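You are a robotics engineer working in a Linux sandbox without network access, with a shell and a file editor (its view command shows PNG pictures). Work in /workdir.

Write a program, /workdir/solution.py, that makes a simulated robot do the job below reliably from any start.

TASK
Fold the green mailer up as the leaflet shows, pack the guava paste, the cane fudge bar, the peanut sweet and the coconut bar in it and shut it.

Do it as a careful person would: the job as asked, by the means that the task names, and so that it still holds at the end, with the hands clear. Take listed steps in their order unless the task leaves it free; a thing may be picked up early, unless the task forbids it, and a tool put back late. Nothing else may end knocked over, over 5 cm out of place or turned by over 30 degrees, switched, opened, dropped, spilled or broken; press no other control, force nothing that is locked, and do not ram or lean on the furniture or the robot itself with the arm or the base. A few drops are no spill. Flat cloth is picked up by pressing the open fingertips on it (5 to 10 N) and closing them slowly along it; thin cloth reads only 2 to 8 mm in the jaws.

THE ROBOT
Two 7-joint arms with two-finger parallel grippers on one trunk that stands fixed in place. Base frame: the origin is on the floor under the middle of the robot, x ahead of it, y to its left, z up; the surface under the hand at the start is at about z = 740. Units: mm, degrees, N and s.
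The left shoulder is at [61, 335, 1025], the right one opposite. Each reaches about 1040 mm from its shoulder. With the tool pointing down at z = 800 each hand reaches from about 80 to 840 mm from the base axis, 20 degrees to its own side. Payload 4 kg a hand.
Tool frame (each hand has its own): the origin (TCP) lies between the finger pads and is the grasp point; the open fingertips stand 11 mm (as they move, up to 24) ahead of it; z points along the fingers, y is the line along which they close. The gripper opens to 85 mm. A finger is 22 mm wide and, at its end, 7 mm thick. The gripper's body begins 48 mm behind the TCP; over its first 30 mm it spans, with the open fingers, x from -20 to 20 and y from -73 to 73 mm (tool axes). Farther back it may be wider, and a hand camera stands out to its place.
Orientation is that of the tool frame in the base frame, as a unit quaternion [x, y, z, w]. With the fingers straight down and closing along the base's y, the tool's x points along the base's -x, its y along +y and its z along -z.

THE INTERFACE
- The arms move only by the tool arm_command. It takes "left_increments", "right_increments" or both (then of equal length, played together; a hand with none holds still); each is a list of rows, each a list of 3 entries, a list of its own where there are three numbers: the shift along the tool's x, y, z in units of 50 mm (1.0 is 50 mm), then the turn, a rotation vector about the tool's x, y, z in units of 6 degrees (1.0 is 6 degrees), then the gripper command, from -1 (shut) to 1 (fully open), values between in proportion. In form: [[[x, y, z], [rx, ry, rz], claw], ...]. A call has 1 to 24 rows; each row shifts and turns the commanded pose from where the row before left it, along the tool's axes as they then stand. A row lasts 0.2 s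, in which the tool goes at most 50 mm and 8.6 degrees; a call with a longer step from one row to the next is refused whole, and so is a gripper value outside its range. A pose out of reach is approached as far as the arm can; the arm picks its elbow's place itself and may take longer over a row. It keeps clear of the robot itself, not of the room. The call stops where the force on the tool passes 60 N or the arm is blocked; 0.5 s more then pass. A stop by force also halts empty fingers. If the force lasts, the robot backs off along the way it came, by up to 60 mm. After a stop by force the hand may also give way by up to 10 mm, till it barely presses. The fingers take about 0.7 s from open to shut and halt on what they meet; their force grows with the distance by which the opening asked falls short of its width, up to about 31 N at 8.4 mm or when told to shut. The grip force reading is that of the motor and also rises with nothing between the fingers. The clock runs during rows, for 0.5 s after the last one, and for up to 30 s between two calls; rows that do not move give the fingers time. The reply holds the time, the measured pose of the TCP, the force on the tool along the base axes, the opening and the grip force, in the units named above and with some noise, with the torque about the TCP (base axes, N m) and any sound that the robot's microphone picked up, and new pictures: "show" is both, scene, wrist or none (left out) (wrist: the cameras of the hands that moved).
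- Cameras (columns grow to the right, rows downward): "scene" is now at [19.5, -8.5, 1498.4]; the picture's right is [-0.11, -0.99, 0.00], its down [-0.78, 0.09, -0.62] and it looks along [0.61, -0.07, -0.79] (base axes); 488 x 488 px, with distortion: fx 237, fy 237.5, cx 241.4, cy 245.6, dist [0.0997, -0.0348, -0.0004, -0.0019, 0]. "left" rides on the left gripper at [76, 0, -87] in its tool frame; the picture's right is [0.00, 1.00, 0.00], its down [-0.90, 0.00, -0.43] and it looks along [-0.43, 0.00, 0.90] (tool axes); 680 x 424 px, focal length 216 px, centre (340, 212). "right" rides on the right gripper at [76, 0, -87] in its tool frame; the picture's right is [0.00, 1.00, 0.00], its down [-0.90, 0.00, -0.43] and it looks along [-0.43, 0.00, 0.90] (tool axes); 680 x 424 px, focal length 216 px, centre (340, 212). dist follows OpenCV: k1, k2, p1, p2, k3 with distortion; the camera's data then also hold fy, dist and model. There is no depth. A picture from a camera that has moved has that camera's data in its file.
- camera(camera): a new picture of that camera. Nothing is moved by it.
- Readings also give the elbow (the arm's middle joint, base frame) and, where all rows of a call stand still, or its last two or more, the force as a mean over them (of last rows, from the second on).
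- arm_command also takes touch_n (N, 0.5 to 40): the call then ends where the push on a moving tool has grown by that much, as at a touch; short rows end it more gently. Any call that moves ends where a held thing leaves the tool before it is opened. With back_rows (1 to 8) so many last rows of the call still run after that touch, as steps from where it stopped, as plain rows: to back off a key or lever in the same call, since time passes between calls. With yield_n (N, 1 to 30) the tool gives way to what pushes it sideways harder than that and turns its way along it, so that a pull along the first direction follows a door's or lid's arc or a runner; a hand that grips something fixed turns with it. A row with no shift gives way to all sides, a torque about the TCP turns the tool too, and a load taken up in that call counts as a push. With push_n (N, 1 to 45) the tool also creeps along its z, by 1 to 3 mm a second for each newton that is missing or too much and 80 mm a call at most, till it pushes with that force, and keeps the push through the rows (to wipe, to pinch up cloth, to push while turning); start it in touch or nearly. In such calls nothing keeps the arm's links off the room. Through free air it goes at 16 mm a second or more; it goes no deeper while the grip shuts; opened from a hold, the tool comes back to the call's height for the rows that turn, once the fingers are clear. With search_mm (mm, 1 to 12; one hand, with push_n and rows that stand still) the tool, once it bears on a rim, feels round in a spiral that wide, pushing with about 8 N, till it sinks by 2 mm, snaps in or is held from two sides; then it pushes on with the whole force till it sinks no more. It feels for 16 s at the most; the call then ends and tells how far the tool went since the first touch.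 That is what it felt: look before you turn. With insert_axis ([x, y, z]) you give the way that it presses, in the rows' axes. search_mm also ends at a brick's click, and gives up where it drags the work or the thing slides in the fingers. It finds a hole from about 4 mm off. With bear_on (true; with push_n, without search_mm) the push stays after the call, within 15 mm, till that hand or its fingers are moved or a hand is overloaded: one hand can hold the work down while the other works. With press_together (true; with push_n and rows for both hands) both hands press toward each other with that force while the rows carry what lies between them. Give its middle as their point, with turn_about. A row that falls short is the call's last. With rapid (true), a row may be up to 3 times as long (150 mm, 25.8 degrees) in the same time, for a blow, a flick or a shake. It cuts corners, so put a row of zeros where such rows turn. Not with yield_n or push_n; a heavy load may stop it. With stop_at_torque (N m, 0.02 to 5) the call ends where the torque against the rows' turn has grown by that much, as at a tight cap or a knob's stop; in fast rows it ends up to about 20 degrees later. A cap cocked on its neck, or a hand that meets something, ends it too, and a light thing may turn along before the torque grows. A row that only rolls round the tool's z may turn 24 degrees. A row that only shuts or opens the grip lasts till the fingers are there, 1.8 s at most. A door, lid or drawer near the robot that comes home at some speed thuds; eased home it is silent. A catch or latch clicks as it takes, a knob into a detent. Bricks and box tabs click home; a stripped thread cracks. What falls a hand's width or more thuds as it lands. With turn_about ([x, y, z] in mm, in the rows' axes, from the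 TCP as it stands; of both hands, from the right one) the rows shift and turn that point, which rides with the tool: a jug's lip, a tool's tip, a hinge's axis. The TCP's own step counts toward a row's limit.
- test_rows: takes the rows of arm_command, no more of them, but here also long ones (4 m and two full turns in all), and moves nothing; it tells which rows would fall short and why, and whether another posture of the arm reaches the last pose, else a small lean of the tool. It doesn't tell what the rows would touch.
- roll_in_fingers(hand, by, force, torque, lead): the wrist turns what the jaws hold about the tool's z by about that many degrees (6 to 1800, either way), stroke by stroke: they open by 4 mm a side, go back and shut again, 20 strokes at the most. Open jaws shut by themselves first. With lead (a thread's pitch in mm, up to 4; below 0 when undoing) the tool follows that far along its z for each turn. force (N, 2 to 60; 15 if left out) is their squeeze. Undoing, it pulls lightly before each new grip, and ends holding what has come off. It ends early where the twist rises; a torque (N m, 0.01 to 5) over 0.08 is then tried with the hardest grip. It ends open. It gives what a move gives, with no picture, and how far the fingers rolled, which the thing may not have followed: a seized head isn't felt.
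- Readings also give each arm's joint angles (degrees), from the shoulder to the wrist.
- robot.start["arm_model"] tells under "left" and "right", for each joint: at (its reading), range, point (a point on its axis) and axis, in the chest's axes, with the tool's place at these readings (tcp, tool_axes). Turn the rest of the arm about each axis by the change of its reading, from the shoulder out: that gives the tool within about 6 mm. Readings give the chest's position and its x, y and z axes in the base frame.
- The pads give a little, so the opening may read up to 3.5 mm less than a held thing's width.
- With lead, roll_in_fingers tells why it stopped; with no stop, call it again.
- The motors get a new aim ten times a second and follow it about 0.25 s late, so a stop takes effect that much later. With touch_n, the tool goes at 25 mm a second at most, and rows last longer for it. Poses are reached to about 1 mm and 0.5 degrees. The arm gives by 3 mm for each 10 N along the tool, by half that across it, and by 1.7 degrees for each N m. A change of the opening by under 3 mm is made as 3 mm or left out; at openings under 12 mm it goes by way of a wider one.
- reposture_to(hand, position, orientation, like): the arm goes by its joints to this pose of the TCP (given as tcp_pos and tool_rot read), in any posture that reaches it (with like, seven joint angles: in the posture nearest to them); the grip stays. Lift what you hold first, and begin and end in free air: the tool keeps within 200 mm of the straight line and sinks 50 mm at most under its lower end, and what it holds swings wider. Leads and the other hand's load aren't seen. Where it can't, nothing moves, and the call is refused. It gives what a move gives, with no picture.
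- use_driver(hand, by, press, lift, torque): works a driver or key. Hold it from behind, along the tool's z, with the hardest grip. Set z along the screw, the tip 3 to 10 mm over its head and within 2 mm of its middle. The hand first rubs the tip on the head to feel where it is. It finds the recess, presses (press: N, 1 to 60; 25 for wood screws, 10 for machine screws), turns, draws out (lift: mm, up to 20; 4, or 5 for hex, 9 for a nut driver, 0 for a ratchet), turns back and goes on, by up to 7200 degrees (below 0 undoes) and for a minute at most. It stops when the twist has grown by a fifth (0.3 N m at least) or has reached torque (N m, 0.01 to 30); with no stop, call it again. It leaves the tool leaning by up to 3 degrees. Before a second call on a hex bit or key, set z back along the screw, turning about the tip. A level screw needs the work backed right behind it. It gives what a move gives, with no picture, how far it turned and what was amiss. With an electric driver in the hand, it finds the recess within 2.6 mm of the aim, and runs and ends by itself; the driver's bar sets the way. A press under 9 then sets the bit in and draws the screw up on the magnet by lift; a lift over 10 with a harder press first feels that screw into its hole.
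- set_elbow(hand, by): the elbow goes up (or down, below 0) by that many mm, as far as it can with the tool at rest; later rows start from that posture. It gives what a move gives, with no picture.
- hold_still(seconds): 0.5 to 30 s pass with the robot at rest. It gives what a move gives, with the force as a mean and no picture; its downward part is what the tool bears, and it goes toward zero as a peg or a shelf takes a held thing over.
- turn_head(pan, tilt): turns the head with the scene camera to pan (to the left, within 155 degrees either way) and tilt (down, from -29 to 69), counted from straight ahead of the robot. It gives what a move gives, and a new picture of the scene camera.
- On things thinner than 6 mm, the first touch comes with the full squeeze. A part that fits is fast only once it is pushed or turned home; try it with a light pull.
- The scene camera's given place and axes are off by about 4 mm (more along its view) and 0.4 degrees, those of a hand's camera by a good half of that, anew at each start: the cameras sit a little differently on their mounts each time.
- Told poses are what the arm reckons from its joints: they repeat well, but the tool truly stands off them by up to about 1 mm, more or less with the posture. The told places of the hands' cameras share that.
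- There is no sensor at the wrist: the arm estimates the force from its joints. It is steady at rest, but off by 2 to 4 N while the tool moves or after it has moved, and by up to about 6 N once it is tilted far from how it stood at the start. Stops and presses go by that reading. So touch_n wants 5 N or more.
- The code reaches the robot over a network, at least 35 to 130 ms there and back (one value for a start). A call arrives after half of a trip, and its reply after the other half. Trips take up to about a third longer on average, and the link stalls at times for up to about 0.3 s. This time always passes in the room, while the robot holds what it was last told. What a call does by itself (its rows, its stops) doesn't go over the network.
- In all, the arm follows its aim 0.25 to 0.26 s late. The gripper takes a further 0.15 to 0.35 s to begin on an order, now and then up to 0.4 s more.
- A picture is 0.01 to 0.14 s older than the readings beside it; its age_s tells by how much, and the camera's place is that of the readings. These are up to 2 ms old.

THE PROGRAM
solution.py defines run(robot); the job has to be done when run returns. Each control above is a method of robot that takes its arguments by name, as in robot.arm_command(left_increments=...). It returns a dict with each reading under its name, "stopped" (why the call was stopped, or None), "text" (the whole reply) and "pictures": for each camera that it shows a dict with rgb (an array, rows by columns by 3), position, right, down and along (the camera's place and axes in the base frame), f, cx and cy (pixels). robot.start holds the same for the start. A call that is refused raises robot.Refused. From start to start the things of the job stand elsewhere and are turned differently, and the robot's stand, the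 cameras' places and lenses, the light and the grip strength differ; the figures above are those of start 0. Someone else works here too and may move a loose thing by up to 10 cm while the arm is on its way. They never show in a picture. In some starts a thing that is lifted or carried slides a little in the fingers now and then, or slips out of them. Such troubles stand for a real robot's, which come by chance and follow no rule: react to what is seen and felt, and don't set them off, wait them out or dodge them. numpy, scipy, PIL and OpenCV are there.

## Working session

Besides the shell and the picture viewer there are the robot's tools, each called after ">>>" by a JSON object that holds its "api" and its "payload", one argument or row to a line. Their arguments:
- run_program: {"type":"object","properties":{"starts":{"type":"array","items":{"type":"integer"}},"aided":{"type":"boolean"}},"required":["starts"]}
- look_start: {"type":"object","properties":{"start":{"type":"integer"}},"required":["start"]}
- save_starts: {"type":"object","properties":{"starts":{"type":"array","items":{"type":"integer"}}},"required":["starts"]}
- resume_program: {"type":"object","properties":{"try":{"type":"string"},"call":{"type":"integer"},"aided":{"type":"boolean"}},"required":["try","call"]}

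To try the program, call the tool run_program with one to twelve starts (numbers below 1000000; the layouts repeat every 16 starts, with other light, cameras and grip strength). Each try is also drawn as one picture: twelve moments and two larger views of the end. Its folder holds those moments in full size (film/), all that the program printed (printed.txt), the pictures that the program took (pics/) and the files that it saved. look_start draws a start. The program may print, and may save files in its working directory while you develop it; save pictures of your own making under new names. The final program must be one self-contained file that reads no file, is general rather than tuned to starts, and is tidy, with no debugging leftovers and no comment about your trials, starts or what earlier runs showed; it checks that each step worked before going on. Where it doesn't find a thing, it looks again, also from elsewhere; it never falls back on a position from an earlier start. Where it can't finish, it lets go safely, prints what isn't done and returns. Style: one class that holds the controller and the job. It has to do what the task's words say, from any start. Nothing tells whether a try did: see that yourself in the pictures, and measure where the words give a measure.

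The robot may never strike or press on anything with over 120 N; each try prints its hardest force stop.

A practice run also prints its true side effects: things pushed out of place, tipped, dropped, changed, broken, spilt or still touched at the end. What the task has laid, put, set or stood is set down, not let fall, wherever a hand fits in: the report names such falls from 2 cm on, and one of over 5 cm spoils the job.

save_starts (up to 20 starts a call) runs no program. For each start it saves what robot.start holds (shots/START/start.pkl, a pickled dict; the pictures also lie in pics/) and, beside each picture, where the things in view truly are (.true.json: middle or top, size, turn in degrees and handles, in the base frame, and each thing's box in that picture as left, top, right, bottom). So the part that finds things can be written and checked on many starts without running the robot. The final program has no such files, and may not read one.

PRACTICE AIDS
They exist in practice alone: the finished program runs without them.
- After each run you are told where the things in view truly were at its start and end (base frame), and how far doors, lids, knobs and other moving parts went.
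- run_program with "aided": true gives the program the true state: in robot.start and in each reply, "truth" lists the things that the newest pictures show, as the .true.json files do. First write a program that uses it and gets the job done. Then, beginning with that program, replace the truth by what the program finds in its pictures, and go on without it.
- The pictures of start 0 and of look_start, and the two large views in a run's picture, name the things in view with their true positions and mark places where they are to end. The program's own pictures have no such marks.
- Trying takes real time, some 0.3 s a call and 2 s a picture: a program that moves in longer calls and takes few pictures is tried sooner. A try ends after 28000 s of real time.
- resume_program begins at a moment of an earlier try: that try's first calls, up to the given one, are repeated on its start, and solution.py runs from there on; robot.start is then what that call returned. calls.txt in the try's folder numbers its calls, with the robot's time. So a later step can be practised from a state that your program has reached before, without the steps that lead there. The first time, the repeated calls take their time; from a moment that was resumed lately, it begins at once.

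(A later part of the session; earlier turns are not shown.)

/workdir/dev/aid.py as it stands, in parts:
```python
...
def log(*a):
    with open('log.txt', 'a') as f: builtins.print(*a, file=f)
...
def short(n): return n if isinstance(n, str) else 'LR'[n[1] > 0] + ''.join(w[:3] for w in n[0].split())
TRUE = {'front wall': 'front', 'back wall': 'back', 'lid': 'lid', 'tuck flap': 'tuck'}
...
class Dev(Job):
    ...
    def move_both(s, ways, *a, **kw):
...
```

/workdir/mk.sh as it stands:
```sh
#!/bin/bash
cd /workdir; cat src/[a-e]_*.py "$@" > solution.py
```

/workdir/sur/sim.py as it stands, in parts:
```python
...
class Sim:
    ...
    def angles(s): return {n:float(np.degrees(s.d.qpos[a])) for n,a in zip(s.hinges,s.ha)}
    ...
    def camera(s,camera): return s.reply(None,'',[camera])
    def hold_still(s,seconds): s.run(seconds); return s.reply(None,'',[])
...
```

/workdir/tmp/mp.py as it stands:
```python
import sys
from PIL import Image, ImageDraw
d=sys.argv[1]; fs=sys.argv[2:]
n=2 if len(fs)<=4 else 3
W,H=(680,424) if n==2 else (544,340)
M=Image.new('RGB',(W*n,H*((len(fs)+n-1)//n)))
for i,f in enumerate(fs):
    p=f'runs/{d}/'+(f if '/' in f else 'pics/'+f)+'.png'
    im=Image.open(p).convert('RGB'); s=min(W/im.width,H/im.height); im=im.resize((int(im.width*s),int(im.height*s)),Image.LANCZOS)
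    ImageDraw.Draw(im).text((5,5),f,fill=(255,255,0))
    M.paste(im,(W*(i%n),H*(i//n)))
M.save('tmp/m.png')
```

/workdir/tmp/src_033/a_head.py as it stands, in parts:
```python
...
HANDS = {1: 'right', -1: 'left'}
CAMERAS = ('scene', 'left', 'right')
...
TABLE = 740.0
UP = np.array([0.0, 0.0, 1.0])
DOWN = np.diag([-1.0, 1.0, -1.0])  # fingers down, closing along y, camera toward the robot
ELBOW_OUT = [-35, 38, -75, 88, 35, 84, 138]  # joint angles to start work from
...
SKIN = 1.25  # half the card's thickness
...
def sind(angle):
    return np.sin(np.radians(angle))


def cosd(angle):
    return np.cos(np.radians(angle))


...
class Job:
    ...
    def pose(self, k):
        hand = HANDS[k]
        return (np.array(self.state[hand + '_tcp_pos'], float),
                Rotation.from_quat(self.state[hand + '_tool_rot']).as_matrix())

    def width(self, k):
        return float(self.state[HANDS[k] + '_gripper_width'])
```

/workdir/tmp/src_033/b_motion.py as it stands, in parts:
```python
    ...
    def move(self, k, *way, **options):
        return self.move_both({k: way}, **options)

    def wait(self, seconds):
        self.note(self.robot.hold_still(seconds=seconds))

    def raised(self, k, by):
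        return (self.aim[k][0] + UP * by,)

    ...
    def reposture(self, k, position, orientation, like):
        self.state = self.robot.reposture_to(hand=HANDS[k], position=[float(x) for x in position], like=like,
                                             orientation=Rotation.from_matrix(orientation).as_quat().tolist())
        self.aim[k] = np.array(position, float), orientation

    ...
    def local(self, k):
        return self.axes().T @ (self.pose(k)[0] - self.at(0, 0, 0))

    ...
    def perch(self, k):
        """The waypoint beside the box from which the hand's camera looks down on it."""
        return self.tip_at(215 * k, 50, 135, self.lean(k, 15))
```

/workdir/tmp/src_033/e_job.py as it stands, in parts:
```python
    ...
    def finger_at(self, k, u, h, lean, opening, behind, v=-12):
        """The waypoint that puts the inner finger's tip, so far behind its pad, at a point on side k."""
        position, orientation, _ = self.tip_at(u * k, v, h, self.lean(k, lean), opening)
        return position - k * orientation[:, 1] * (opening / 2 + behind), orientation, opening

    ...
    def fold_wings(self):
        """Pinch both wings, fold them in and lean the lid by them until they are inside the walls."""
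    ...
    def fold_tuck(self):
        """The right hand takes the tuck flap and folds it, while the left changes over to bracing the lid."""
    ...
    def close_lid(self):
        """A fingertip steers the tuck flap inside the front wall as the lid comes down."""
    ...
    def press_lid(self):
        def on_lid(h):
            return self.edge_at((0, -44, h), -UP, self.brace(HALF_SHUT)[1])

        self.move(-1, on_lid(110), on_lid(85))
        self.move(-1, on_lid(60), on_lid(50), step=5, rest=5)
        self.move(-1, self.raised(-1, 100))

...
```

>>> {"api": "resume_program", "payload": {
  "try": "034_start1005",
  "call": 380,
  "aided": true
}}

```text
start 1005: the program ran to its end; ended at 608 s after 32 calls; force stops 0; side effects: none; picture: runs/035_start1005/film.png
truly, at the start (base frame, mm): green mailer middle [543.0, -45.0, 741.0], turned -76.0 degrees; guava paste middle [697.0, 325.0, 750.0], turned 16.0 degrees; green mailer inside top [546.0, -44.0, 743.0], turned -76.0 degrees; cane fudge bar middle [565.0, 278.0, 750.0], turned 42.0 degrees; peanut sweet middle [735.0, -254.0, 749.0], turned 109.0 degrees; coconut bar middle [631.0, -357.0, 749.0], turned 172.0 degrees; green mailer right front ear middle [491.0, -175.0, 741.0], turned to -0.0 degrees (shut 90.0, open 0.0); green mailer right wall top middle [580.0, -195.0, 741.0], turned to 0.0 degrees (shut 90.0, open 0.0); green mailer right inner wall middle [587.0, -226.0, 741.0], turned to 0.0 degrees (shut 90.0, open 0.0); green mailer right outer wall middle [572.0, -164.0, 741.0], turned to -0.0 degrees (shut 90.0, open 0.0); green mailer left inner wall middle [498.0, 136.0, 741.0], turned to 0.0 degrees (shut 90.0, open 0.0); green mailer front wall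 middle [462.0, -65.0, 741.0], turned to 0.0 degrees (shut 90.0, open 0.0); green mailer left wall top middle [505.0, 106.0, 741.0], turned to 0.0 degrees (shut 90.0, open 0.0); green mailer right back ear middle [649.0, -135.0, 741.0], turned to 0.0 degrees (shut 90.0, open 0.0); green mailer left outer wall middle [513.0, 74.0, 741.0], turned to -0.0 degrees (shut 90.0, open 0.0); green mailer left back ear middle [594.0, 85.0, 741.0], turned to 0.0 degrees (shut 90.0, open 0.0)
truly, at the end (base frame, mm): green mailer middle [591.0, 0.0, 741.0], turned -88.0 degrees; guava paste middle [592.0, 28.0, 753.0], turned 2.0 degrees; green mailer inside top [594.0, 0.0, 743.0], turned -88.0 degrees; cane fudge bar middle [594.0, -30.0, 753.0], turned 1.0 degrees; peanut sweet middle [589.0, 31.0, 772.0], turned -179.0 degrees; coconut bar middle [593.0, -28.0, 772.0], turned -178.0 degrees; green mailer lid middle [591.0, 0.0, 797.0], turned to 91.5 degrees (shut 90.0, open 0.0); green mailer front wall middle [536.0, -2.0, 770.0], turned to 89.3 degrees (shut 90.0, open 0.0); green mailer tuck flap middle [539.0, -2.0, 769.0], turned to 88.1 degrees (shut 90.0, open 0.0); green mailer right front ear middle [562.0, -91.0, 769.0], turned to 89.5 degrees (shut 90.0, open 0.0); green mailer left wall top middle [588.0, 90.0, 800.0], turned to 87.4 degrees (shut 90.0, open 0.0); green mailer right wall top middle [593.0, -90.0, 799.0], turned to 93.5 degrees (shut 90.0, open 0.0); green mailer left lid wing middle [589.0, 82.0, 776.0], turned to 88.9 degrees (shut 90.0, open 0.0); green mailer left front ear middle [557.0, 89.0, 769.0], turned to 89.5 degrees (shut 90.0, open 0.0); green mailer right lid wing middle [594.0, -83.0, 776.0], turned to 88.9 degrees (shut 90.0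, open 0.0); green mailer left inner wall middle [588.0, 86.0, 771.0], turned to 91.9 degrees (shut 90.0, open 0.0)
truly, parts that move: green mailer right front ear turns from 90 (shut) to 0 (open) degrees: -0 at the start, -25.3 to 170.7 on the way, 89.5 at the end; green mailer right wall top turns from 90 (shut) to 0 (open) degrees: 0 at the start, 0 to 99.1 on the way, 93.5 at the end; green mailer right inner wall turns from 90 (shut) to 0 (open) degrees: 0 at the start, 0 to 109.2 on the way, 85.8 at the end; green mailer right outer wall turns from 90 (shut) to 0 (open) degrees: -0 at the start, -0 to 90.4 on the way, 89.5 at the end; green mailer left inner wall turns from 90 (shut) to 0 (open) degrees: 0 at the start, 0 to 108.6 on the way, 91.9 at the end; green mailer front wall turns from 90 (shut) to 0 (open) degrees: 0 at the start, -2.7 to 145.4 on the way, 89.3 at the end; green mailer left wall top turns from 90 (shut) to 0 (open) degrees: 0 at the start, 0 to 97.1 on the way, 87.4 at the end; green mailer right back ear turns from 90 (shut) to 0 (open) degrees: 0 at the start, -26.4 to 170.4 on the way, 89.5 at the end
```

```bash
cd /workdir; cat runs/035_start1005/log.txt
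```

```text
[ -0.4 -49.4 109.7] [ 2.2 -0.4 -0.1] lid=85.6 tuck flap=93.8 front wall=89.3 box [590.0, 0.0, 741.0]
[plan:1480] 596.8
h 80 tcp [ 0.8  0.5 -4.8] F [-0.7, 1.1, -0.7] tuck flap=93.8 lid=85.6 front wall=89.3 box [590.0, 0.0, 741.0]
[plan:1480] 598.1
h 75 tcp [ 0.6  0.3 -9.8] F [-0.4, 0.1, -1.4] tuck flap=93.8 lid=85.6 front wall=89.3 box [590.0, 0.0, 741.0]
[plan:1480] 599.3
h 70 tcp [  1.1   0.3 -15. ] F [0.8, 0.6, -1.2] tuck flap=93.8 lid=85.6 front wall=89.3 box [590.0, 0.0, 741.0]
[plan:1480] 600.6
h 65 tcp [  0.8   0.7 -19.7] F [0.3, -0.6, 0.8] tuck flap=93.8 lid=85.6 front wall=89.3 box [590.0, 0.0, 741.0]
[plan:1480] 601.9
h 60 tcp [  0.9   0.4 -23.5] F [1.2, -0.7, 0.1] tuck flap=91.6 lid=88.0 front wall=89.3 box [590.0, 0.0, 741.0]
[plan:1480] 603.1
h 55 tcp [  1.    0.7 -28.7] F [0.9, 0.4, 0.1] front wall=89.3 tuck flap=88.3 lid=91.3 box [590.0, 0.0, 741.0]
[plan:1480] 604.4 L e=-1,1,5 F=-2,-1,7
h 50 tcp [  1.    0.6 -30.1] F [-1.0, 1.6, 7.0] front wall=89.3 tuck flap=88.0 lid=91.5 box [590.0, 0.0, 741.0]
[plan:1480] 605.6 L e=-0,1,10 F=-4,-4,16
h 45 tcp [  1.    0.5 -30.5] F [-3.9, 3.5, 15.5] front wall=89.3 tuck flap=88.0 lid=91.5 box [590.0, 0.0, 741.0]
[plan:1480] 606.9 L e=-0,1,14 F=-5,-6,22
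h 40 tcp [  0.9   0.5 -30.6] F [-6.0, 5.4, 21.8] front wall=89.3 tuck flap=88.0 lid=91.5 box [590.0, 0.0, 741.0]
[plan:1483] 608.0
lid=91.5 front wall=89.3 tuck flap=88.1 box [591.0, 0.0, 741.0]
```

```bash
cd /workdir; cat > tmp/p.py <<'E'
def tr(j):
    T={}
    for c in ('scene','right'):
        for t in j.robot.camera(camera=c).get('truth') or []: T[t['name']]=t
    return ' '.join(f"{n[13:]}={t['now']:.1f}" for n,t in T.items() if n[13:] in ('lid','back wall','tuck flap','front wall'))+(' box '+str(T['green mailer']['centre']) if 'green mailer' in T else '')
def plan(j):
    j.box=np.array([590.,0,-90]); j.grip={1:0,-1:0}
    p,R=j.pose(-1)
    j.move(-1,(p-UP*25,),(p-UP*35,),step=5,rest=5)
    log('tcp',np.round(j.pose(-1)[0]-p,1),'F',j.state['left_force'],tr(j))
    j.move(-1,j.raised(-1,100)); log(tr(j))
    j.move_both({k: [j.raised(k, max(0, TABLE + 200 - j.aim[k][0][2])), (np.array([520, -330 * k, 1070]),)] for k in HANDS}); log(tr(j))
    for k in HANDS:
        j.reposture(k, j.aim[k][0], DOWN, ELBOW_OUT); log(tr(j))
    j.move_both({k: [j.perch(k)] for k in HANDS}, rest=1); log(tr(j))
    j.robot.hold_still(seconds=20); log(tr(j))
E
./mk.sh dev/aid.py tmp/p.py; python3 tmp/mp.py 034_start1005 film/10_545s film/11_632s 418_scene; sed -n 1,3p runs/035_start1005/calls.txt
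```

```text
1 1.1 s turn_head
2 2.6 s arm_command
3 4.2 s reposture_to
```

>>> {"api": "resume_program", "payload": {
  "try": "034_start1005",
  "call": 380,
  "aided": true
}}

```text
start 1005: the program ran to its end; ended at 646 s after 21 calls; force stops 0; side effects: none; picture: runs/036_start1005/film.png
truly, at the start (base frame, mm): green mailer middle [543.0, -45.0, 741.0], turned -76.0 degrees; guava paste middle [697.0, 325.0, 750.0], turned 16.0 degrees; green mailer inside top [546.0, -44.0, 743.0], turned -76.0 degrees; cane fudge bar middle [565.0, 278.0, 750.0], turned 42.0 degrees; peanut sweet middle [735.0, -254.0, 749.0], turned 109.0 degrees; coconut bar middle [631.0, -357.0, 749.0], turned 172.0 degrees; green mailer right front ear middle [491.0, -175.0, 741.0], turned to -0.0 degrees (shut 90.0, open 0.0); green mailer right wall top middle [580.0, -195.0, 741.0], turned to 0.0 degrees (shut 90.0, open 0.0); green mailer right inner wall middle [587.0, -226.0, 741.0], turned to 0.0 degrees (shut 90.0, open 0.0); green mailer right outer wall middle [572.0, -164.0, 741.0], turned to -0.0 degrees (shut 90.0, open 0.0); green mailer left inner wall middle [498.0, 136.0, 741.0], turned to 0.0 degrees (shut 90.0, open 0.0); green mailer front wall middle [462.0, -65.0, 741.0], turned to 0.0 degrees (shut 90.0, open 0.0); green mailer left wall top middle [505.0, 106.0, 741.0], turned to 0.0 degrees (shut 90.0, open 0.0); green mailer right back ear middle [649.0, -135.0, 741.0], turned to 0.0 degrees (shut 90.0, open 0.0); green mailer left outer wall middle [513.0, 74.0, 741.0], turned to -0.0 degrees (shut 90.0, open 0.0); green mailer left back ear middle [594.0, 85.0, 741.0], turned to 0.0 degrees (shut 90.0, open 0.0)
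truly, at the end (base frame, mm): green mailer right wall top middle [593.0, -90.0, 799.0], turned to 93.5 degrees (shut 90.0, open 0.0); green mailer left wall top middle [588.0, 90.0, 800.0], turned to 87.4 degrees (shut 90.0, open 0.0); green mailer right outer wall middle [593.0, -94.0, 771.0], turned to 89.5 degrees (shut 90.0, open 0.0); green mailer left outer wall middle [588.0, 93.0, 771.0], turned to 89.5 degrees (shut 90.0, open 0.0); green mailer right lid wing middle [594.0, -83.0, 776.0], turned to 88.9 degrees (shut 90.0, open 0.0); green mailer right inner wall middle [593.0, -87.0, 771.0], turned to 85.8 degrees (shut 90.0, open 0.0); green mailer left inner wall middle [588.0, 86.0, 771.0], turned to 91.9 degrees (shut 90.0, open 0.0); green mailer lid middle [591.0, 0.0, 797.0], turned to 91.5 degrees (shut 90.0, open 0.0); green mailer back wall middle [644.0, 1.0, 771.0], turned to 91.0 degrees (shut 90.0, open 0.0); green mailer tuck flap middle [539.0, -2.0, 769.0], turned to 88.0 degrees (shut 90.0, open 0.0); green mailer front wall middle [536.0, -2.0, 770.0], turned to 89.3 degrees (shut 90.0, open 0.0); leaflet middle [952.0, -51.0, 873.0], turned -86.0 degrees; clothes brush middle [560.0, -620.0, 755.0], turned -82.0 degrees
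truly, parts that move: green mailer right front ear turns from 90 (shut) to 0 (open) degrees: -0 at the start, -0 to -0 on the way, -0 at the end; green mailer right wall top turns from 90 (shut) to 0 (open) degrees: 0 at the start, 0 to 93.5 on the way, 93.5 at the end; green mailer right inner wall turns from 90 (shut) to 0 (open) degrees: 0 at the start, 0 to 85.8 on the way, 85.8 at the end; green mailer right outer wall turns from 90 (shut) to 0 (open) degrees: -0 at the start, -0 to 89.5 on the way, 89.5 at the end; green mailer left inner wall turns from 90 (shut) to 0 (open) degrees: 0 at the start, 0 to 91.9 on the way, 91.9 at the end; green mailer front wall turns from 90 (shut) to 0 (open) degrees: 0 at the start, 0 to 89.3 on the way, 89.3 at the end; green mailer left wall top turns from 90 (shut) to 0 (open) degrees: 0 at the start, 0 to 87.4 on the way, 87.4 at the end; green mailer right back ear turns from 90 (shut) to 0 (open) degrees: 0 at the start, 0 to 0 on the way, 0 at the end
```

```bash
cd /workdir; cat runs/036_start1005/log.txt
```

```text
[plan:1479] 598.4 L e=-1,1,5 F=-2,-2,8
tcp [  1.2   0.7 -30.1] F [-2.2, 1.5, 8.0] front wall=89.3 tuck flap=88.0 lid=91.5 back wall=91.1
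[plan:1481] 599.7
lid=91.5 front wall=89.3 tuck flap=88.0 back wall=91.0
[plan:1482] 602.9 L e=0,3,0 F=-1,-0,-1
lid=91.5 front wall=89.3 tuck flap=88.0
lid=91.5 front wall=89.3 tuck flap=88.0
lid=91.5 front wall=89.3 tuck flap=88.0
[plan:1485] 625.2
lid=91.5 back wall=91.0 tuck flap=88.0 front wall=89.3
lid=91.5 back wall=91.0 tuck flap=88.0 front wall=89.3
```

```bash
cd /workdir; cat > tmp/p.py <<'E'
def tr(j):
    T={}
    for c in ('scene','right'):
        for t in j.robot.camera(camera=c).get('truth') or []: T[t['name']]=t
    return ' '.join(f"{n[13:]}={t['now']:.1f}" for n,t in T.items() if n[13:] in ('lid','back wall','tuck flap','front wall'))+(' box '+str(T['green mailer']['centre']) if 'green mailer' in T else '')
def plan(j):
    j.box=np.array([590.,0,-90]); j.grip={1:0,-1:0}
    log(j.state['text'][:900]); log(np.round(j.local(-1),1), tr(j))
    j.move(-1,j.raised(-1,100)); log(tr(j))
E
./mk.sh dev/aid.py tmp/p.py
```

```text
(no output)
```

>>> {"api": "resume_program", "payload": {
  "try": "034_start1004",
  "call": 510,
  "aided": true
}}

```text
start 1004: the program ran to its end; ended at 744 s after 5 calls; force stops 0; side effects: none; picture: runs/037_start1004/film.png
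truly, at the start (base frame, mm): green mailer middle [676.0, -17.0, 741.0], turned 64.0 degrees; guava paste middle [493.0, 349.0, 750.0], turned -164.0 degrees; green mailer inside top [672.0, -15.0, 743.0], turned 64.0 degrees; cane fudge bar middle [612.0, 362.0, 750.0], turned -180.0 degrees; peanut sweet middle [726.0, -359.0, 749.0], turned -144.0 degrees; coconut bar middle [580.0, -304.0, 749.0], turned 105.0 degrees; green mailer right lid wing middle [572.0, 148.0, 741.0], turned to 0.0 degrees (shut 90.0, open 0.0); green mailer tuck flap middle [458.0, 88.0, 741.0], turned to -0.0 degrees (shut 90.0, open 0.0); green mailer lid middle [528.0, 54.0, 741.0], turned to -0.0 degrees (shut 90.0, open 0.0); green mailer right back ear middle [652.0, 121.0, 741.0], turned to 0.0 degrees (shut 90.0, open 0.0); green mailer left inner wall middle [594.0, -185.0, 741.0], turned to 0.0 degrees (shut 90.0, open 0.0); green mailer left wall top middle [608.0, -157.0, 741.0], turned to 0.0 degrees (shut 90.0, open 0.0); green mailer left back ear middle [553.0, -84.0, 741.0], turned to 0.0 degrees (shut 90.0, open 0.0); green mailer back wall middle [601.0, 19.0, 741.0], turned to -0.0 degrees (shut 90.0, open 0.0); green mailer left outer wall middle [622.0, -127.0, 741.0], turned to -0.0 degrees (shut 90.0, open 0.0); green mailer left lid wing middle [482.0, -38.0, 741.0], turned to 0.0 degrees (shut 90.0, open 0.0)
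truly, at the end (base frame, mm): green mailer middle [594.0, -1.0, 741.0], turned -88.0 degrees; guava paste middle [595.0, 28.0, 753.0], turned -178.0 degrees; green mailer inside top [598.0, -1.0, 743.0], turned -88.0 degrees; cane fudge bar middle [597.0, -30.0, 753.0], turned -178.0 degrees; peanut sweet middle [598.0, 31.0, 772.0], turned 1.0 degrees; coconut bar middle [597.0, -29.0, 772.0], turned -179.0 degrees; green mailer right wall top middle [596.0, -91.0, 800.0], turned to 89.7 degrees (shut 90.0, open 0.0); green mailer right front ear middle [565.0, -92.0, 769.0], turned to 89.5 degrees (shut 90.0, open 0.0); green mailer right outer wall middle [596.0, -95.0, 771.0], turned to 89.5 degrees (shut 90.0, open 0.0); green mailer right lid wing middle [597.0, -83.0, 776.0], turned to 88.9 degrees (shut 90.0, open 0.0); green mailer right inner wall middle [596.0, -87.0, 771.0], turned to 89.6 degrees (shut 90.0, open 0.0); green mailer right back ear middle [626.0, -90.0, 769.0], turned to 89.5 degrees (shut 90.0, open 0.0); clothes brush middle [560.0, -620.0, 755.0], turned -82.0 degrees; green mailer lid middle [594.0, -1.0, 797.0], turned to 91.5 degrees (shut 90.0, open 0.0); green mailer front wall middle [539.0, -3.0, 770.0], turned to 89.3 degrees (shut 90.0, open 0.0); green mailer tuck flap middle [542.0, -2.0, 769.0], turned to 88.0 degrees (shut 90.0, open 0.0)
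truly, parts that move: green mailer right lid wing turns from 90 (shut) to 0 (open) degrees: 0 at the start, 0 to 92.4 on the way, 88.9 at the end; green mailer tuck flap turns from 90 (shut) to 0 (open) degrees: -0 at the start, -0 to 112.6 on the way, 88 at the end; green mailer lid turns from 90 (shut) to 0 (open) degrees: -0 at the start, -10.5 to 91.5 on the way, 91.5 at the end; green mailer right back ear turns from 90 (shut) to 0 (open) degrees: 0 at the start, -27.7 to 170.5 on the way, 89.5 at the end; green mailer left inner wall turns from 90 (shut) to 0 (open) degrees: 0 at the start, 0 to 108.9 on the way, 94.4 at the end; green mailer left wall top turns from 90 (shut) to 0 (open) degrees: 0 at the start, 0 to 95.9 on the way, 84.9 at the end; green mailer left back ear turns from 90 (shut) to 0 (open) degrees: 0 at the start, -27.7 to 169.6 on the way, 89.5 at the end; green mailer back wall turns from 90 (shut) to 0 (open) degrees: -0 at the start, -0.2 to 146.2 on the way, 91.3 at the end
```

```bash
cd /workdir; tail -16 runs/034_start1004/calls.txt | tr '\n' ';'; echo; cat runs/037_start1004/log.txt
```

```text
502 726.9 s arm_command;503 728.0 s arm_command;504 730.1 s arm_command;505 732.5 s arm_command;506 734.5 s arm_command;507 736.0 s arm_command;508 739.0 s arm_command;509 740.3 s arm_command;510 743.4 s arm_command;511 757.2 s reposture_to;512 762.5 s reposture_to;513 764.6 s arm_command;514 764.6 s camera;515 764.7 s camera;516 764.8 s camera;517 767.2 s arm_command;
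time_s: 742.4
left_tcp_pos: [521.4, 329.6, 1070.7]
left_tool_rot: [0.699, -0.694, 0.12, -0.124]
left_force: [-0.3, 0.9, 0.0]
left_wrist_torque: [-0.35, 0.0, 0.07]
left_gripper_width: 0.0
left_gripper_force: 30.1
left_joint angles: [-56.5, 23.7, -79.7, 96.1, 33.8, 62.8, 59.9]
left_elbow: [141.0, 472.1, 1413.0]
right_tcp_pos: [519.1, -330.5, 1070.2]
right_tool_rot: [0.794, -0.366, 0.124, -0.469]
right_force: [-0.3, 0.0, -1.4]
right_wrist_torque: [0.06, 0.19, 0.07]
right_gripper_width: 0.0
right_gripper_force: 30.3
right_joint angles: [-71.6, 85.3, -127.0, 112.5, 67.2, 63.5, -98.1]
right_elbow: [177.1, -732.0, 1064.0]
left joints allow a turn about the tool's z of: [140.0, -260.0]
right joints allow a turn about the tool's z of: [190.0, -280.0]
chest position: [0.1, 0.1, 1024.7]
chest axes: [[1.0, 0.0, 0.0], [0.0, 1.0, 0.0], [0.0, 0.0, 1.0]]
head pan, tilt: [0.1, 51.9]
[-329.6  -68.6  330.7]  box [594.0, -1.0, 741.0]
[plan:1479] 743.7
lid=91.5 front wall=89.3 tuck flap=88.0 box [594.0, -1.0, 741.0]
```

```bash
cd /workdir; sed -n 474,503p runs/034_start1004/calls.txt | tr '\n' ';'; cat > tmp/p.py <<'E'
def truth(j):
    T={}
    for c in CAMERAS:
        for t in j.robot.camera(camera=c).get('truth') or []: T[t['name']]=t
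    return T
def tr(j):
    T=truth(j)
    return ' '.join(f"{n[13:]}={t['now']:.1f}" for n,t in sorted(T.items()) if n[13:] in ('lid','back wall','tuck flap','front wall'))+(' box '+str(T['green mailer']['centre'])+str(T['green mailer']['yaw']) if 'green mailer' in T else '')
OFF=[-1.5,0,0]
def plan(j):
    T=truth(j); b=T['green mailer']; j.box=np.array([*b['centre'][:2],b['yaw']],float)+OFF
    for n,key in TRUE.items():
        if 'green mailer '+n in T: j.angles[key]=T['green mailer '+n]['now']
    log(tr(j))
    j.fold_wings(); log(tr(j)); j.fold_tuck(); log(tr(j)); j.close_lid(); log(tr(j))
    j.press_lid(); log(tr(j))
E
./mk.sh dev/aid.py tmp/p.py
```

```text
474 643.6 s camera;475 645.4 s arm_command;476 646.8 s arm_command;477 646.8 s camera;478 646.9 s camera;479 646.9 s camera;480 649.4 s arm_command;481 656.1 s reposture_to;482 662.1 s reposture_to;483 664.4 s arm_command;484 668.7 s arm_command;485 672.4 s arm_command;486 676.8 s arm_command;487 678.5 s arm_command;488 679.8 s arm_command;489 684.0 s arm_command;490 687.7 s arm_command;491 689.5 s arm_command;492 690.6 s arm_command;493 696.6 s arm_command;494 698.1 s arm_command;495 703.5 s arm_command;496 709.5 s arm_command;497 711.1 s arm_command;498 714.8 s arm_command;499 717.5 s arm_command;500 719.2 s arm_command;501 723.5 s arm_command;502 726.9 s arm_command;503 728.0 s arm_command;
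```

>>> {"api": "resume_program", "payload": {
  "try": "034_start1004",
  "call": 482,
  "aided": true
}}

```text
start 1004: the program ran to its end; ended at 735 s after 45 calls; force stops 0; side effects: none; picture: runs/038_start1004/film.png
truly, at the start (base frame, mm): green mailer middle [676.0, -17.0, 741.0], turned 64.0 degrees; guava paste middle [493.0, 349.0, 750.0], turned -164.0 degrees; green mailer inside top [672.0, -15.0, 743.0], turned 64.0 degrees; cane fudge bar middle [612.0, 362.0, 750.0], turned -180.0 degrees; peanut sweet middle [726.0, -359.0, 749.0], turned -144.0 degrees; coconut bar middle [580.0, -304.0, 749.0], turned 105.0 degrees; green mailer right lid wing middle [572.0, 148.0, 741.0], turned to 0.0 degrees (shut 90.0, open 0.0); green mailer tuck flap middle [458.0, 88.0, 741.0], turned to -0.0 degrees (shut 90.0, open 0.0); green mailer lid middle [528.0, 54.0, 741.0], turned to -0.0 degrees (shut 90.0, open 0.0); green mailer right back ear middle [652.0, 121.0, 741.0], turned to 0.0 degrees (shut 90.0, open 0.0); green mailer left inner wall middle [594.0, -185.0, 741.0], turned to 0.0 degrees (shut 90.0, open 0.0); green mailer left wall top middle [608.0, -157.0, 741.0], turned to 0.0 degrees (shut 90.0, open 0.0); green mailer left back ear middle [553.0, -84.0, 741.0], turned to 0.0 degrees (shut 90.0, open 0.0); green mailer back wall middle [601.0, 19.0, 741.0], turned to -0.0 degrees (shut 90.0, open 0.0); green mailer left outer wall middle [622.0, -127.0, 741.0], turned to -0.0 degrees (shut 90.0, open 0.0); green mailer left lid wing middle [482.0, -38.0, 741.0], turned to 0.0 degrees (shut 90.0, open 0.0)
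truly, at the end (base frame, mm): green mailer right wall top middle [593.0, -90.0, 800.0], turned to 89.7 degrees (shut 90.0, open 0.0); green mailer lid middle [592.0, 0.0, 797.0], turned to 91.5 degrees (shut 90.0, open 0.0); green mailer right outer wall middle [594.0, -94.0, 771.0], turned to 89.5 degrees (shut 90.0, open 0.0); green mailer right lid wing middle [594.0, -82.0, 776.0], turned to 88.9 degrees (shut 90.0, open 0.0); green mailer right inner wall middle [593.0, -86.0, 771.0], turned to 89.6 degrees (shut 90.0, open 0.0); green mailer front wall middle [537.0, -1.0, 770.0], turned to 89.3 degrees (shut 90.0, open 0.0); green mailer tuck flap middle [540.0, -1.0, 769.0], turned to 88.0 degrees (shut 90.0, open 0.0); green mailer left wall top middle [589.0, 90.0, 800.0], turned to 84.9 degrees (shut 90.0, open 0.0); green mailer left inner wall middle [589.0, 86.0, 772.0], turned to 94.4 degrees (shut 90.0, open 0.0); green mailer back wall middle [645.0, 1.0, 771.0], turned to 91.1 degrees (shut 90.0, open 0.0); green mailer left outer wall middle [589.0, 93.0, 771.0], turned to 89.5 degrees (shut 90.0, open 0.0); leaflet middle [959.0, 84.0, 873.0], turned -91.0 degrees
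truly, parts that move: green mailer right lid wing turns from 90 (shut) to 0 (open) degrees: 0 at the start, 0 to 92.6 on the way, 88.9 at the end; green mailer tuck flap turns from 90 (shut) to 0 (open) degrees: -0 at the start, -0.1 to 112.3 on the way, 88 at the end; green mailer lid turns from 90 (shut) to 0 (open) degrees: -0 at the start, -10.5 to 91.5 on the way, 91.5 at the end; green mailer right back ear turns from 90 (shut) to 0 (open) degrees: 0 at the start, -27.7 to 170.5 on the way, 89.5 at the end; green mailer left inner wall turns from 90 (shut) to 0 (open) degrees: 0 at the start, 0 to 108.9 on the way, 94.4 at the end; green mailer left wall top turns from 90 (shut) to 0 (open) degrees: 0 at the start, 0 to 95.9 on the way, 84.9 at the end; green mailer left back ear turns from 90 (shut) to 0 (open) degrees: 0 at the start, -27.7 to 169.6 on the way, 89.5 at the end; green mailer back wall turns from 90 (shut) to 0 (open) degrees: -0 at the start, -0.2 to 146.2 on the way, 91.1 at the end
```

```bash
cd /workdir; cat runs/038_start1004/log.txt
```

```text
back wall=89.3 lid=-0.1 tuck flap=0.0 box [590.0, -1.0, 741.0]-90.0
[fold_wings:1247] 662.3
[fold_wings:1248] 665.9 R w=2.9/33N L w=2.9/33N
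[fold_wings:1253] 669.6 R w=3.2/33N L w=3.2/32N
[fold_wings:1255] 674.0 R w=3.2/33N L w=3.2/32N
back wall=91.3 front wall=89.4 lid=53.6 tuck flap=0.0 box [592.0, -1.0, 742.0]-90.0
[leave_wing:1261] 676.7
[leave_wing:1262] 677.9
[fold_tuck:1274] 682.7
[fold_tuck:1275] 686.3 R w=3.2/33N
[leave_wing:1261] 688.0
[leave_wing:1262] 689.2
[brace_lid:1266] 695.2
[brace_lid:1268] 696.7 L e=-3,3,0 F=0,4,1
[fold_tuck:1281] 709.0 R w=3.2/33N
[fold_tuck:1282] 712.7 R w=3.2/33N
[fold_tuck:1283] 714.6
[fold_tuck:1284] 715.6
back wall=91.3 front wall=89.5 lid=54.8 tuck flap=50.1 box [589.0, 1.0, 741.0]-89.0
[close_lid:1296] 719.4
[close_lid:1297] 722.8 R e=-0,-3,0 F=-1,-6,1
[close_lid:1298] 724.0 L e=-2,3,2 F=1,4,4
[close_lid:1300] 725.5
[close_lid:1301] 727.7
[close_lid:1302] 729.6
back wall=91.3 front wall=89.2 lid=86.4 tuck flap=93.0 box [591.0, 0.0, 741.0]-89.0
[press_lid:1308] 731.1
[press_lid:1309] 734.0 L e=-2,2,5 F=-3,-1,13
[press_lid:1310] 735.2
back wall=91.1 front wall=89.3 lid=91.5 tuck flap=88.0
```

```bash
cd /workdir; cat > tmp/lib2.py <<'E'
def truth(j,cams=CAMERAS):
    T={}
    for c in cams:
        for t in j.robot.camera(camera=c).get('truth') or []: T[t['name']]=t
    return T
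def tr(j,names=('right outer wall','right wall top','right inner wall','right front ear','right back ear','front wall','back wall')):
    T=truth(j)
    return ' '.join(f"{short(TRUE[n[13:]])}={t['now']:.0f}" for n,t in sorted(T.items()) if n[13:] in names)+(' box '+str(T['green mailer']['centre'])+str(T['green mailer']['yaw'])+' tilt '+str(T['green mailer']['tilt']) if 'green mailer' in T else '')
def box_from(j,k,f):
    p,R=j.pose(k); j.box=np.array([0,0,-90.]); q,Q=f()[:2]
    j.box[2]+=Rotation.from_matrix(R@Q.T).as_rotvec(degrees=True)[2]; j.box[:2]=(p-f()[0])[:2]; log('believed',np.round(j.box,1))
E
cat > tmp/p.py <<'E'
def plan(j):
    k=1; s=j; j.grip={1:48,-1:0}
    box_from(j,1,lambda: s.finger_at(k, 93+SKIN, SKIN+109, 50, 48, 7, -12)); log(tr(j))
    def over(angle, radius, lean): return s.finger_at(k, 93 - radius * sind(angle), 59 + radius * cosd(angle), lean, 48, 7)
    def within(u, h, opening, lean=0): return s.finger_at(k, u, h, lean, opening, 0)
    s.move(k, over(15, 49, 46), over(30, 47, 39), over(45, 45, 31), over(60, 43, 22), over(75, 42, 14), step=10); log(tr(j))
    s.move(k, within(56, 59, 48, 8), within(56, 48, 48, 4), step=10); log(tr(j))
    s.move(k, within(55, 35, 44), within(56, 23, 41), step=6, rest=1); log(tr(j))
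    s.move(k, within(62, 16, 34), within(69, 12, 26), step=4, rest=2); log(tr(j))
    s.move(k, within(77, 11, 18), step=4, rest=2); log(tr(j))
    s.move(k, within(89.5, 10, 0), step=5, rest=4); log(tr(j))
E
./mk.sh dev/aid.py tmp/lib2.py tmp/p.py
```

```text
(no output)
```

>>> {"api": "resume_program", "payload": {
  "try": "034_start1007",
  "call": 219,
  "aided": true
}}

```text
start 1007: the program ran to its end; ended at 356 s after 27 calls; force stops 0; side effects: sweet box right side is still touched; sweet box right inner is still touched; sweet box left side is still touched; sweet box left inner is still touched; picture: runs/039_start1007/film.png
truly, at the start (base frame, mm): green mailer middle [541.0, 6.0, 741.0], turned -79.0 degrees; guava paste middle [537.0, 399.0, 750.0], turned -30.0 degrees; green mailer inside top [545.0, 7.0, 743.0], turned -79.0 degrees; cane fudge bar middle [763.0, 331.0, 750.0], turned 125.0 degrees; peanut sweet middle [688.0, -266.0, 749.0], turned -7.0 degrees; coconut bar middle [482.0, -349.0, 749.0], turned 2.0 degrees; green mailer left inner wall middle [505.0, 189.0, 741.0], turned to 0.0 degrees (shut 90.0, open 0.0); green mailer right inner wall middle [577.0, -177.0, 741.0], turned to 0.0 degrees (shut 90.0, open 0.0); green mailer right front ear middle [483.0, -121.0, 741.0], turned to -0.0 degrees (shut 90.0, open 0.0); green mailer left wall top middle [511.0, 158.0, 741.0], turned to 0.0 degrees (shut 90.0, open 0.0); green mailer right wall top middle [571.0, -146.0, 741.0], turned to 0.0 degrees (shut 90.0, open 0.0); green mailer right outer wall middle [564.0, -114.0, 741.0], turned to -0.0 degrees (shut 90.0, open 0.0); green mailer left outer wall middle [518.0, 126.0, 741.0], turned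 to -0.0 degrees (shut 90.0, open 0.0); green mailer left front ear middle [439.0, 102.0, 741.0], turned to -0.0 degrees (shut 90.0, open 0.0); green mailer left back ear middle [599.0, 133.0, 741.0], turned to 0.0 degrees (shut 90.0, open 0.0); green mailer right back ear middle [643.0, -90.0, 741.0], turned to 0.0 degrees (shut 90.0, open 0.0)
truly, at the end (base frame, mm): green mailer middle [433.0, -1.0, 742.0], turned -90.0 degrees; guava paste middle [537.0, 399.0, 750.0], turned -30.0 degrees; green mailer inside top [437.0, -1.0, 743.0], turned -90.0 degrees; cane fudge bar middle [672.0, 360.0, 750.0], turned 125.0 degrees; peanut sweet middle [730.0, -329.0, 749.0], turned -6.0 degrees; coconut bar middle [482.0, -349.0, 749.0], turned 2.0 degrees; green mailer left wall top middle [433.0, 89.0, 800.0], turned to 88.8 degrees (shut 90.0, open 0.0); green mailer right inner wall middle [434.0, -83.0, 773.0], turned to 90.8 degrees (shut 90.0, open 0.0); green mailer right outer wall middle [434.0, -95.0, 771.0], turned to 89.0 degrees (shut 90.0, open 0.0); green mailer right front ear middle [402.0, -91.0, 770.0], turned to 89.4 degrees (shut 90.0, open 0.0); green mailer right wall top middle [434.0, -92.0, 800.0], turned to 78.3 degrees (shut 90.0, open 0.0); green mailer left inner wall middle [433.0, 86.0, 771.0], turned to 91.7 degrees (shut 90.0, open 0.0); green mailer left outer wall middle [433.0, 93.0, 771.0], turned to 89.6 degrees (shut 90.0, open 0.0); green mailer left front ear middle [401.0, 89.0, 770.0], turned to 89.5 degrees (shut 90.0, open 0.0); green mailer left back ear middle [464.0, 90.0, 770.0], turned to 89.5 degrees (shut 90.0, open 0.0); green mailer left lid wing middle [491.0, 103.0, 852.0], turned to 0.0 degrees (shut 90.0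, open 0.0)
truly, parts that move: green mailer left inner wall turns from 90 (shut) to 0 (open) degrees: 0 at the start, 0 to 108.5 on the way, 91.7 at the end; green mailer right inner wall turns from 90 (shut) to 0 (open) degrees: 0 at the start, 0 to 90.8 on the way, 90.8 at the end; green mailer right front ear turns from 90 (shut) to 0 (open) degrees: -0 at the start, -25.8 to 171.7 on the way, 89.4 at the end; green mailer left wall top turns from 90 (shut) to 0 (open) degrees: 0 at the start, 0 to 94.3 on the way, 88.8 at the end; green mailer right wall top turns from 90 (shut) to 0 (open) degrees: 0 at the start, 0 to 98.8 on the way, 78.3 at the end; green mailer right outer wall turns from 90 (shut) to 0 (open) degrees: -0 at the start, -0 to 90.4 on the way, 89 at the end; green mailer left outer wall turns from 90 (shut) to 0 (open) degrees: -0 at the start, -0 to 90.5 on the way, 89.6 at the end; green mailer left front ear turns from 90 (shut) to 0 (open) degrees: -0 at the start, -25.8 to 171.5 on the way, 89.5 at the end
```

```bash
cd /workdir; cat runs/039_start1007/log.txt; grep -h -A12 "roll_in" runs/030_start3[89]/log.txt | grep "roll_in\|>>" | head -30; ls runs/039_start1007/pics | grep png | tr '\n' ' '
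```

```text
believed [433.1  -1.1 -89.6]
Rfroear=90 Rinn=5 Rout=85 Rtop=6 box [433.0, 0.0, 742.0]-90.0 tilt 0
[plan:1487] 347.2
Rbacear=93 Rfroear=90 Rinn=13 Rout=90 Rtop=66 box [433.0, 0.0, 742.0]-90.0 tilt 0
[plan:1488] 348.3
Rbacear=92 Rfroear=90 Rinn=11 Rout=90 Rtop=98 box [433.0, 0.0, 742.0]-90.0 tilt 0
[plan:1489] 350.1
front=88 Rfroear=90 Rinn=41 Rout=90 Rtop=99 box [433.0, 0.0, 742.0]-90.0 tilt 0
[plan:1490] 352.0
front=88 Rfroear=90 Rinn=60 Rout=90 Rtop=99 box [433.0, 0.0, 742.0]-90.0 tilt 0
[plan:1491] 354.0 R e=-2,0,2 F=-4,-2,6 w=22.4/11N
Rfroear=89 Rinn=77 Rout=89 Rtop=88 box [433.0, -1.0, 741.0]-90.0 tilt 0
[plan:1492] 355.7 R e=-3,0,3 F=-5,-3,7 w=18.5/18N
Rfroear=89 Rinn=91 Rout=89 Rtop=78 box [433.0, -1.0, 742.0]-90.0 tilt 0
[roll_in:1111] 375.8
[roll_in:1112] 377.4
[roll_in:1113] 379.1
[roll_in:1116] 380.5 L e=3,0,1 F=7,-1,1 w=22.3/9N
[roll_in:1117] 382.0 L e=0,1,3 F=1,-1,6 w=9.2/22N
[roll_in:1124] 384.4 L e=0,0,3 F=-1,-0,-1
[roll_in:1125] 385.5
    >> heard: click, click
[roll_in:1111] 410.5
[roll_in:1112] 412.0
[roll_in:1113] 413.8 R w=27.5/2N
[roll_in:1116] 415.1 R e=-2,-0,3 F=-6,0,4 w=22.9/10N
[roll_in:1117] 417.3 R e=1,-0,3 F=-3,-1,9 w=9.2/11N
[roll_in:1124] 419.9 R e=1,-1,3 F=-1,0,-0
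[roll_in:1125] 420.8
    >> heard: click, click
[roll_in:1111] 326.7
[roll_in:1112] 328.4
[roll_in:1113] 330.2
[roll_in:1116] 332.2 L w=21.6/8N
[roll_in:1117] 333.8 L e=-1,1,3 F=2,-1,6 w=9.2/18N
[roll_in:1124] 336.9 L e=-1,1,3 F=1,-0,-0
[roll_in:1125] 338.1
    >> heard: click, click
[roll_in:1111] 367.8
[roll_in:1112] 369.4
[roll_in:1113] 371.3 R e=-1,0,1 F=-3,1,6
[roll_in:1116] 372.7 R e=-3,0,3 F=-6,1,6 w=23.9/12N
[roll_in:1117] 374.3 R e=-3,1,4 F=-7,-0,9 w=18.7/17N
[roll_in:1124] 383.3 R e=1,0,3 F=-2,-0,1
254_scene.png 255_left.png 256_right.png 258_scene.png 259_left.png 260_right.png 262_scene.png 263_left.png 264_right.png 266_scene.png 267_left.png 268_right.png 270_scene.png 271_left.png 272_right.png 274_scene.png 275_left.png 276_right.png 278_scene.png 279_left.png 280_right.png 
```

```bash
cd /workdir; cat > tmp/p.py <<'E'
def plan(j):
    k=1; s=j; j.grip={1:48,-1:0}
    box_from(j,1,lambda: s.finger_at(k, 93+SKIN, SKIN+109, 50, 48, 7, -12))
    def over(angle, radius, lean): return s.finger_at(k, 93 - radius * sind(angle), 59 + radius * cosd(angle), lean, 48, 7)
    def within(u, h, opening, lean=0): return s.finger_at(k, u, h, lean, opening, 0)
    s.move(k, over(15, 49, 46), over(30, 47, 39), over(45, 45, 31), over(60, 43, 22), over(75, 42, 14), step=10)
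    s.move(k, within(56, 59, 48, 8), within(56, 48, 48, 4), step=10)
    s.move(k, within(55, 35, 44), within(56, 23, 41), step=6, rest=1)
    s.move(k, within(62, 16, 34), within(69, 12, 26), step=4, rest=2)
    s.move(k, within(77, 11, 18), step=4, rest=2)
    s.move(k, within(89.5, 10, 0), step=5, rest=4)
    for i in range(4):
        s.wait(1); log(s.width(k), s.state['right_gripper_force'], s.state['right_force'])
    log(tr(j))
    for u,h,l in ((89.5,14,0),(89.5,14,5),(89.5,14,10),(89.5,14,5),(89.5,12,0)):
        s.move(k, within(u, h, 0, l), step=5, turn=3, rest=3); log(h,l,tr(j))
E
./mk.sh dev/aid.py tmp/lib2.py tmp/p.py
```

```text
(no output)
```

>>> {"api": "resume_program", "payload": {
  "try": "034_start1007",
  "call": 219,
  "aided": true
}}

```text
start 1007: the program ran to its end; ended at 370 s after 33 calls; force stops 0; side effects: sweet box right side is still touched; sweet box right inner is still touched; sweet box left side is still touched; sweet box left inner is still touched; picture: runs/040_start1007/film.png
truly, at the start (base frame, mm): green mailer middle [541.0, 6.0, 741.0], turned -79.0 degrees; guava paste middle [537.0, 399.0, 750.0], turned -30.0 degrees; green mailer inside top [545.0, 7.0, 743.0], turned -79.0 degrees; cane fudge bar middle [763.0, 331.0, 750.0], turned 125.0 degrees; peanut sweet middle [688.0, -266.0, 749.0], turned -7.0 degrees; coconut bar middle [482.0, -349.0, 749.0], turned 2.0 degrees; green mailer left inner wall middle [505.0, 189.0, 741.0], turned to 0.0 degrees (shut 90.0, open 0.0); green mailer right inner wall middle [577.0, -177.0, 741.0], turned to 0.0 degrees (shut 90.0, open 0.0); green mailer right front ear middle [483.0, -121.0, 741.0], turned to -0.0 degrees (shut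 90.0, open 0.0); green mailer left wall top middle [511.0, 158.0, 741.0], turned to 0.0 degrees (shut 90.0, open 0.0); green mailer right wall top middle [571.0, -146.0, 741.0], turned to 0.0 degrees (shut 90.0, open 0.0); green mailer right outer wall middle [564.0, -114.0, 741.0], turned to -0.0 degrees (shut 90.0, open 0.0); green mailer left outer wall middle [518.0, 126.0, 741.0], turned to -0.0 degrees (shut 90.0, open 0.0); green mailer left front ear middle [439.0, 102.0, 741.0], turned to -0.0 degrees (shut 90.0, open 0.0); green mailer left back ear middle [599.0, 133.0, 741.0], turned to 0.0 degrees (shut 90.0, open 0.0); green mailer right back ear middle [643.0, -90.0, 741.0], turned to 0.0 degrees (shut 90.0, open 0.0)
truly, at the end (base frame, mm): green mailer middle [433.0, -1.0, 742.0], turned -90.0 degrees; guava paste middle [537.0, 399.0, 750.0], turned -30.0 degrees; green mailer inside top [437.0, -1.0, 743.0], turned -90.0 degrees; cane fudge bar middle [672.0, 360.0, 750.0], turned 125.0 degrees; peanut sweet middle [730.0, -329.0, 749.0], turned -6.0 degrees; coconut bar middle [482.0, -349.0, 749.0], turned 2.0 degrees; green mailer left wall top middle [432.0, 89.0, 800.0], turned to 88.8 degrees (shut 90.0, open 0.0); green mailer right inner wall middle [433.0, -88.0, 772.0], turned to 99.7 degrees (shut 90.0, open 0.0); green mailer right outer wall middle [433.0, -94.0, 771.0], turned to 89.8 degrees (shut 90.0, open 0.0); green mailer right front ear middle [402.0, -91.0, 770.0], turned to 89.5 degrees (shut 90.0, open 0.0); green mailer right wall top middle [433.0, -91.0, 800.0], turned to 80.7 degrees (shut 90.0, open 0.0); green mailer left inner wall middle [432.0, 86.0, 771.0], turned to 91.7 degrees (shut 90.0, open 0.0); green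 mailer left outer wall middle [432.0, 93.0, 771.0], turned to 89.6 degrees (shut 90.0, open 0.0); green mailer left front ear middle [401.0, 89.0, 770.0], turned to 89.5 degrees (shut 90.0, open 0.0); green mailer right back ear middle [464.0, -91.0, 770.0], turned to 89.5 degrees (shut 90.0, open 0.0); green mailer left back ear middle [463.0, 89.0, 770.0], turned to 89.5 degrees (shut 90.0, open 0.0)
truly, parts that move: green mailer left inner wall turns from 90 (shut) to 0 (open) degrees: 0 at the start, 0 to 91.7 on the way, 91.7 at the end; green mailer right inner wall turns from 90 (shut) to 0 (open) degrees: 0 at the start, 0 to 110 on the way, 99.7 at the end; green mailer right front ear turns from 90 (shut) to 0 (open) degrees: -0 at the start, -0 to 90.1 on the way, 89.5 at the end; green mailer left wall top turns from 90 (shut) to 0 (open) degrees: 0 at the start, 0 to 88.8 on the way, 88.8 at the end; green mailer right wall top turns from 90 (shut) to 0 (open) degrees: 0 at the start, 0 to 99.1 on the way, 80.7 at the end; green mailer right outer wall turns from 90 (shut) to 0 (open) degrees: -0 at the start, -0 to 90.4 on the way, 89.8 at the end; green mailer left outer wall turns from 90 (shut) to 0 (open) degrees: -0 at the start, -0 to 89.6 on the way, 89.6 at the end; green mailer left front ear turns from 90 (shut) to 0 (open) degrees: -0 at the start, -0 to 89.5 on the way, 89.5 at the end
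```

```bash
cd /workdir; tail -n +6 runs/040_start1007/log.txt
```

```text
[plan:1491] 353.1 R e=-2,0,3 F=-4,-2,6 w=23.1/18N
[plan:1492] 354.7 R e=-4,0,4 F=-8,-3,8 w=21.3/17N
19.5 18.0 [-2.8, 6.0, 7.4]
19.5 17.5 [-2.8, 5.5, 7.6]
19.2 16.1 [-2.9, 5.6, 7.6]
19.2 16.5 [-2.9, 5.1, 7.9]
front=88 Rbacear=89 Rfroear=89 Rinn=88 Rout=89 Rtop=80 box [433.0, -1.0, 741.0]-90.0 tilt 0
[plan:1497] 362.9 R w=9.1/16N
14 0 Rbacear=90 Rfroear=90 Rinn=109 Rout=90 Rtop=71 box [433.0, -1.0, 742.0]-90.0 tilt 0
[plan:1497] 364.6 R w=11.7/20N
14 5 Rbacear=90 Rfroear=90 Rinn=109 Rout=90 Rtop=71 box [433.0, -1.0, 742.0]-90.0 tilt 0
[plan:1497] 366.3 R e=-1,0,-0 F=-7,-2,1 w=14.8/19N
14 10 Rbacear=90 Rfroear=90 Rinn=110 Rout=90 Rtop=70 box [433.0, -2.0, 742.0]-90.0 tilt 0
[plan:1497] 368.1 R w=12.0/20N
14 5 Rbacear=90 Rfroear=90 Rinn=101 Rout=90 Rtop=79 box [433.0, -2.0, 742.0]-90.0 tilt 0
    >> heard: click, click
[plan:1497] 369.8 R w=9.6/17N
12 0 Rbacear=90 Rfroear=90 Rinn=100 Rout=90 Rtop=81 box [433.0, -1.0, 742.0]-90.0 tilt 0
```

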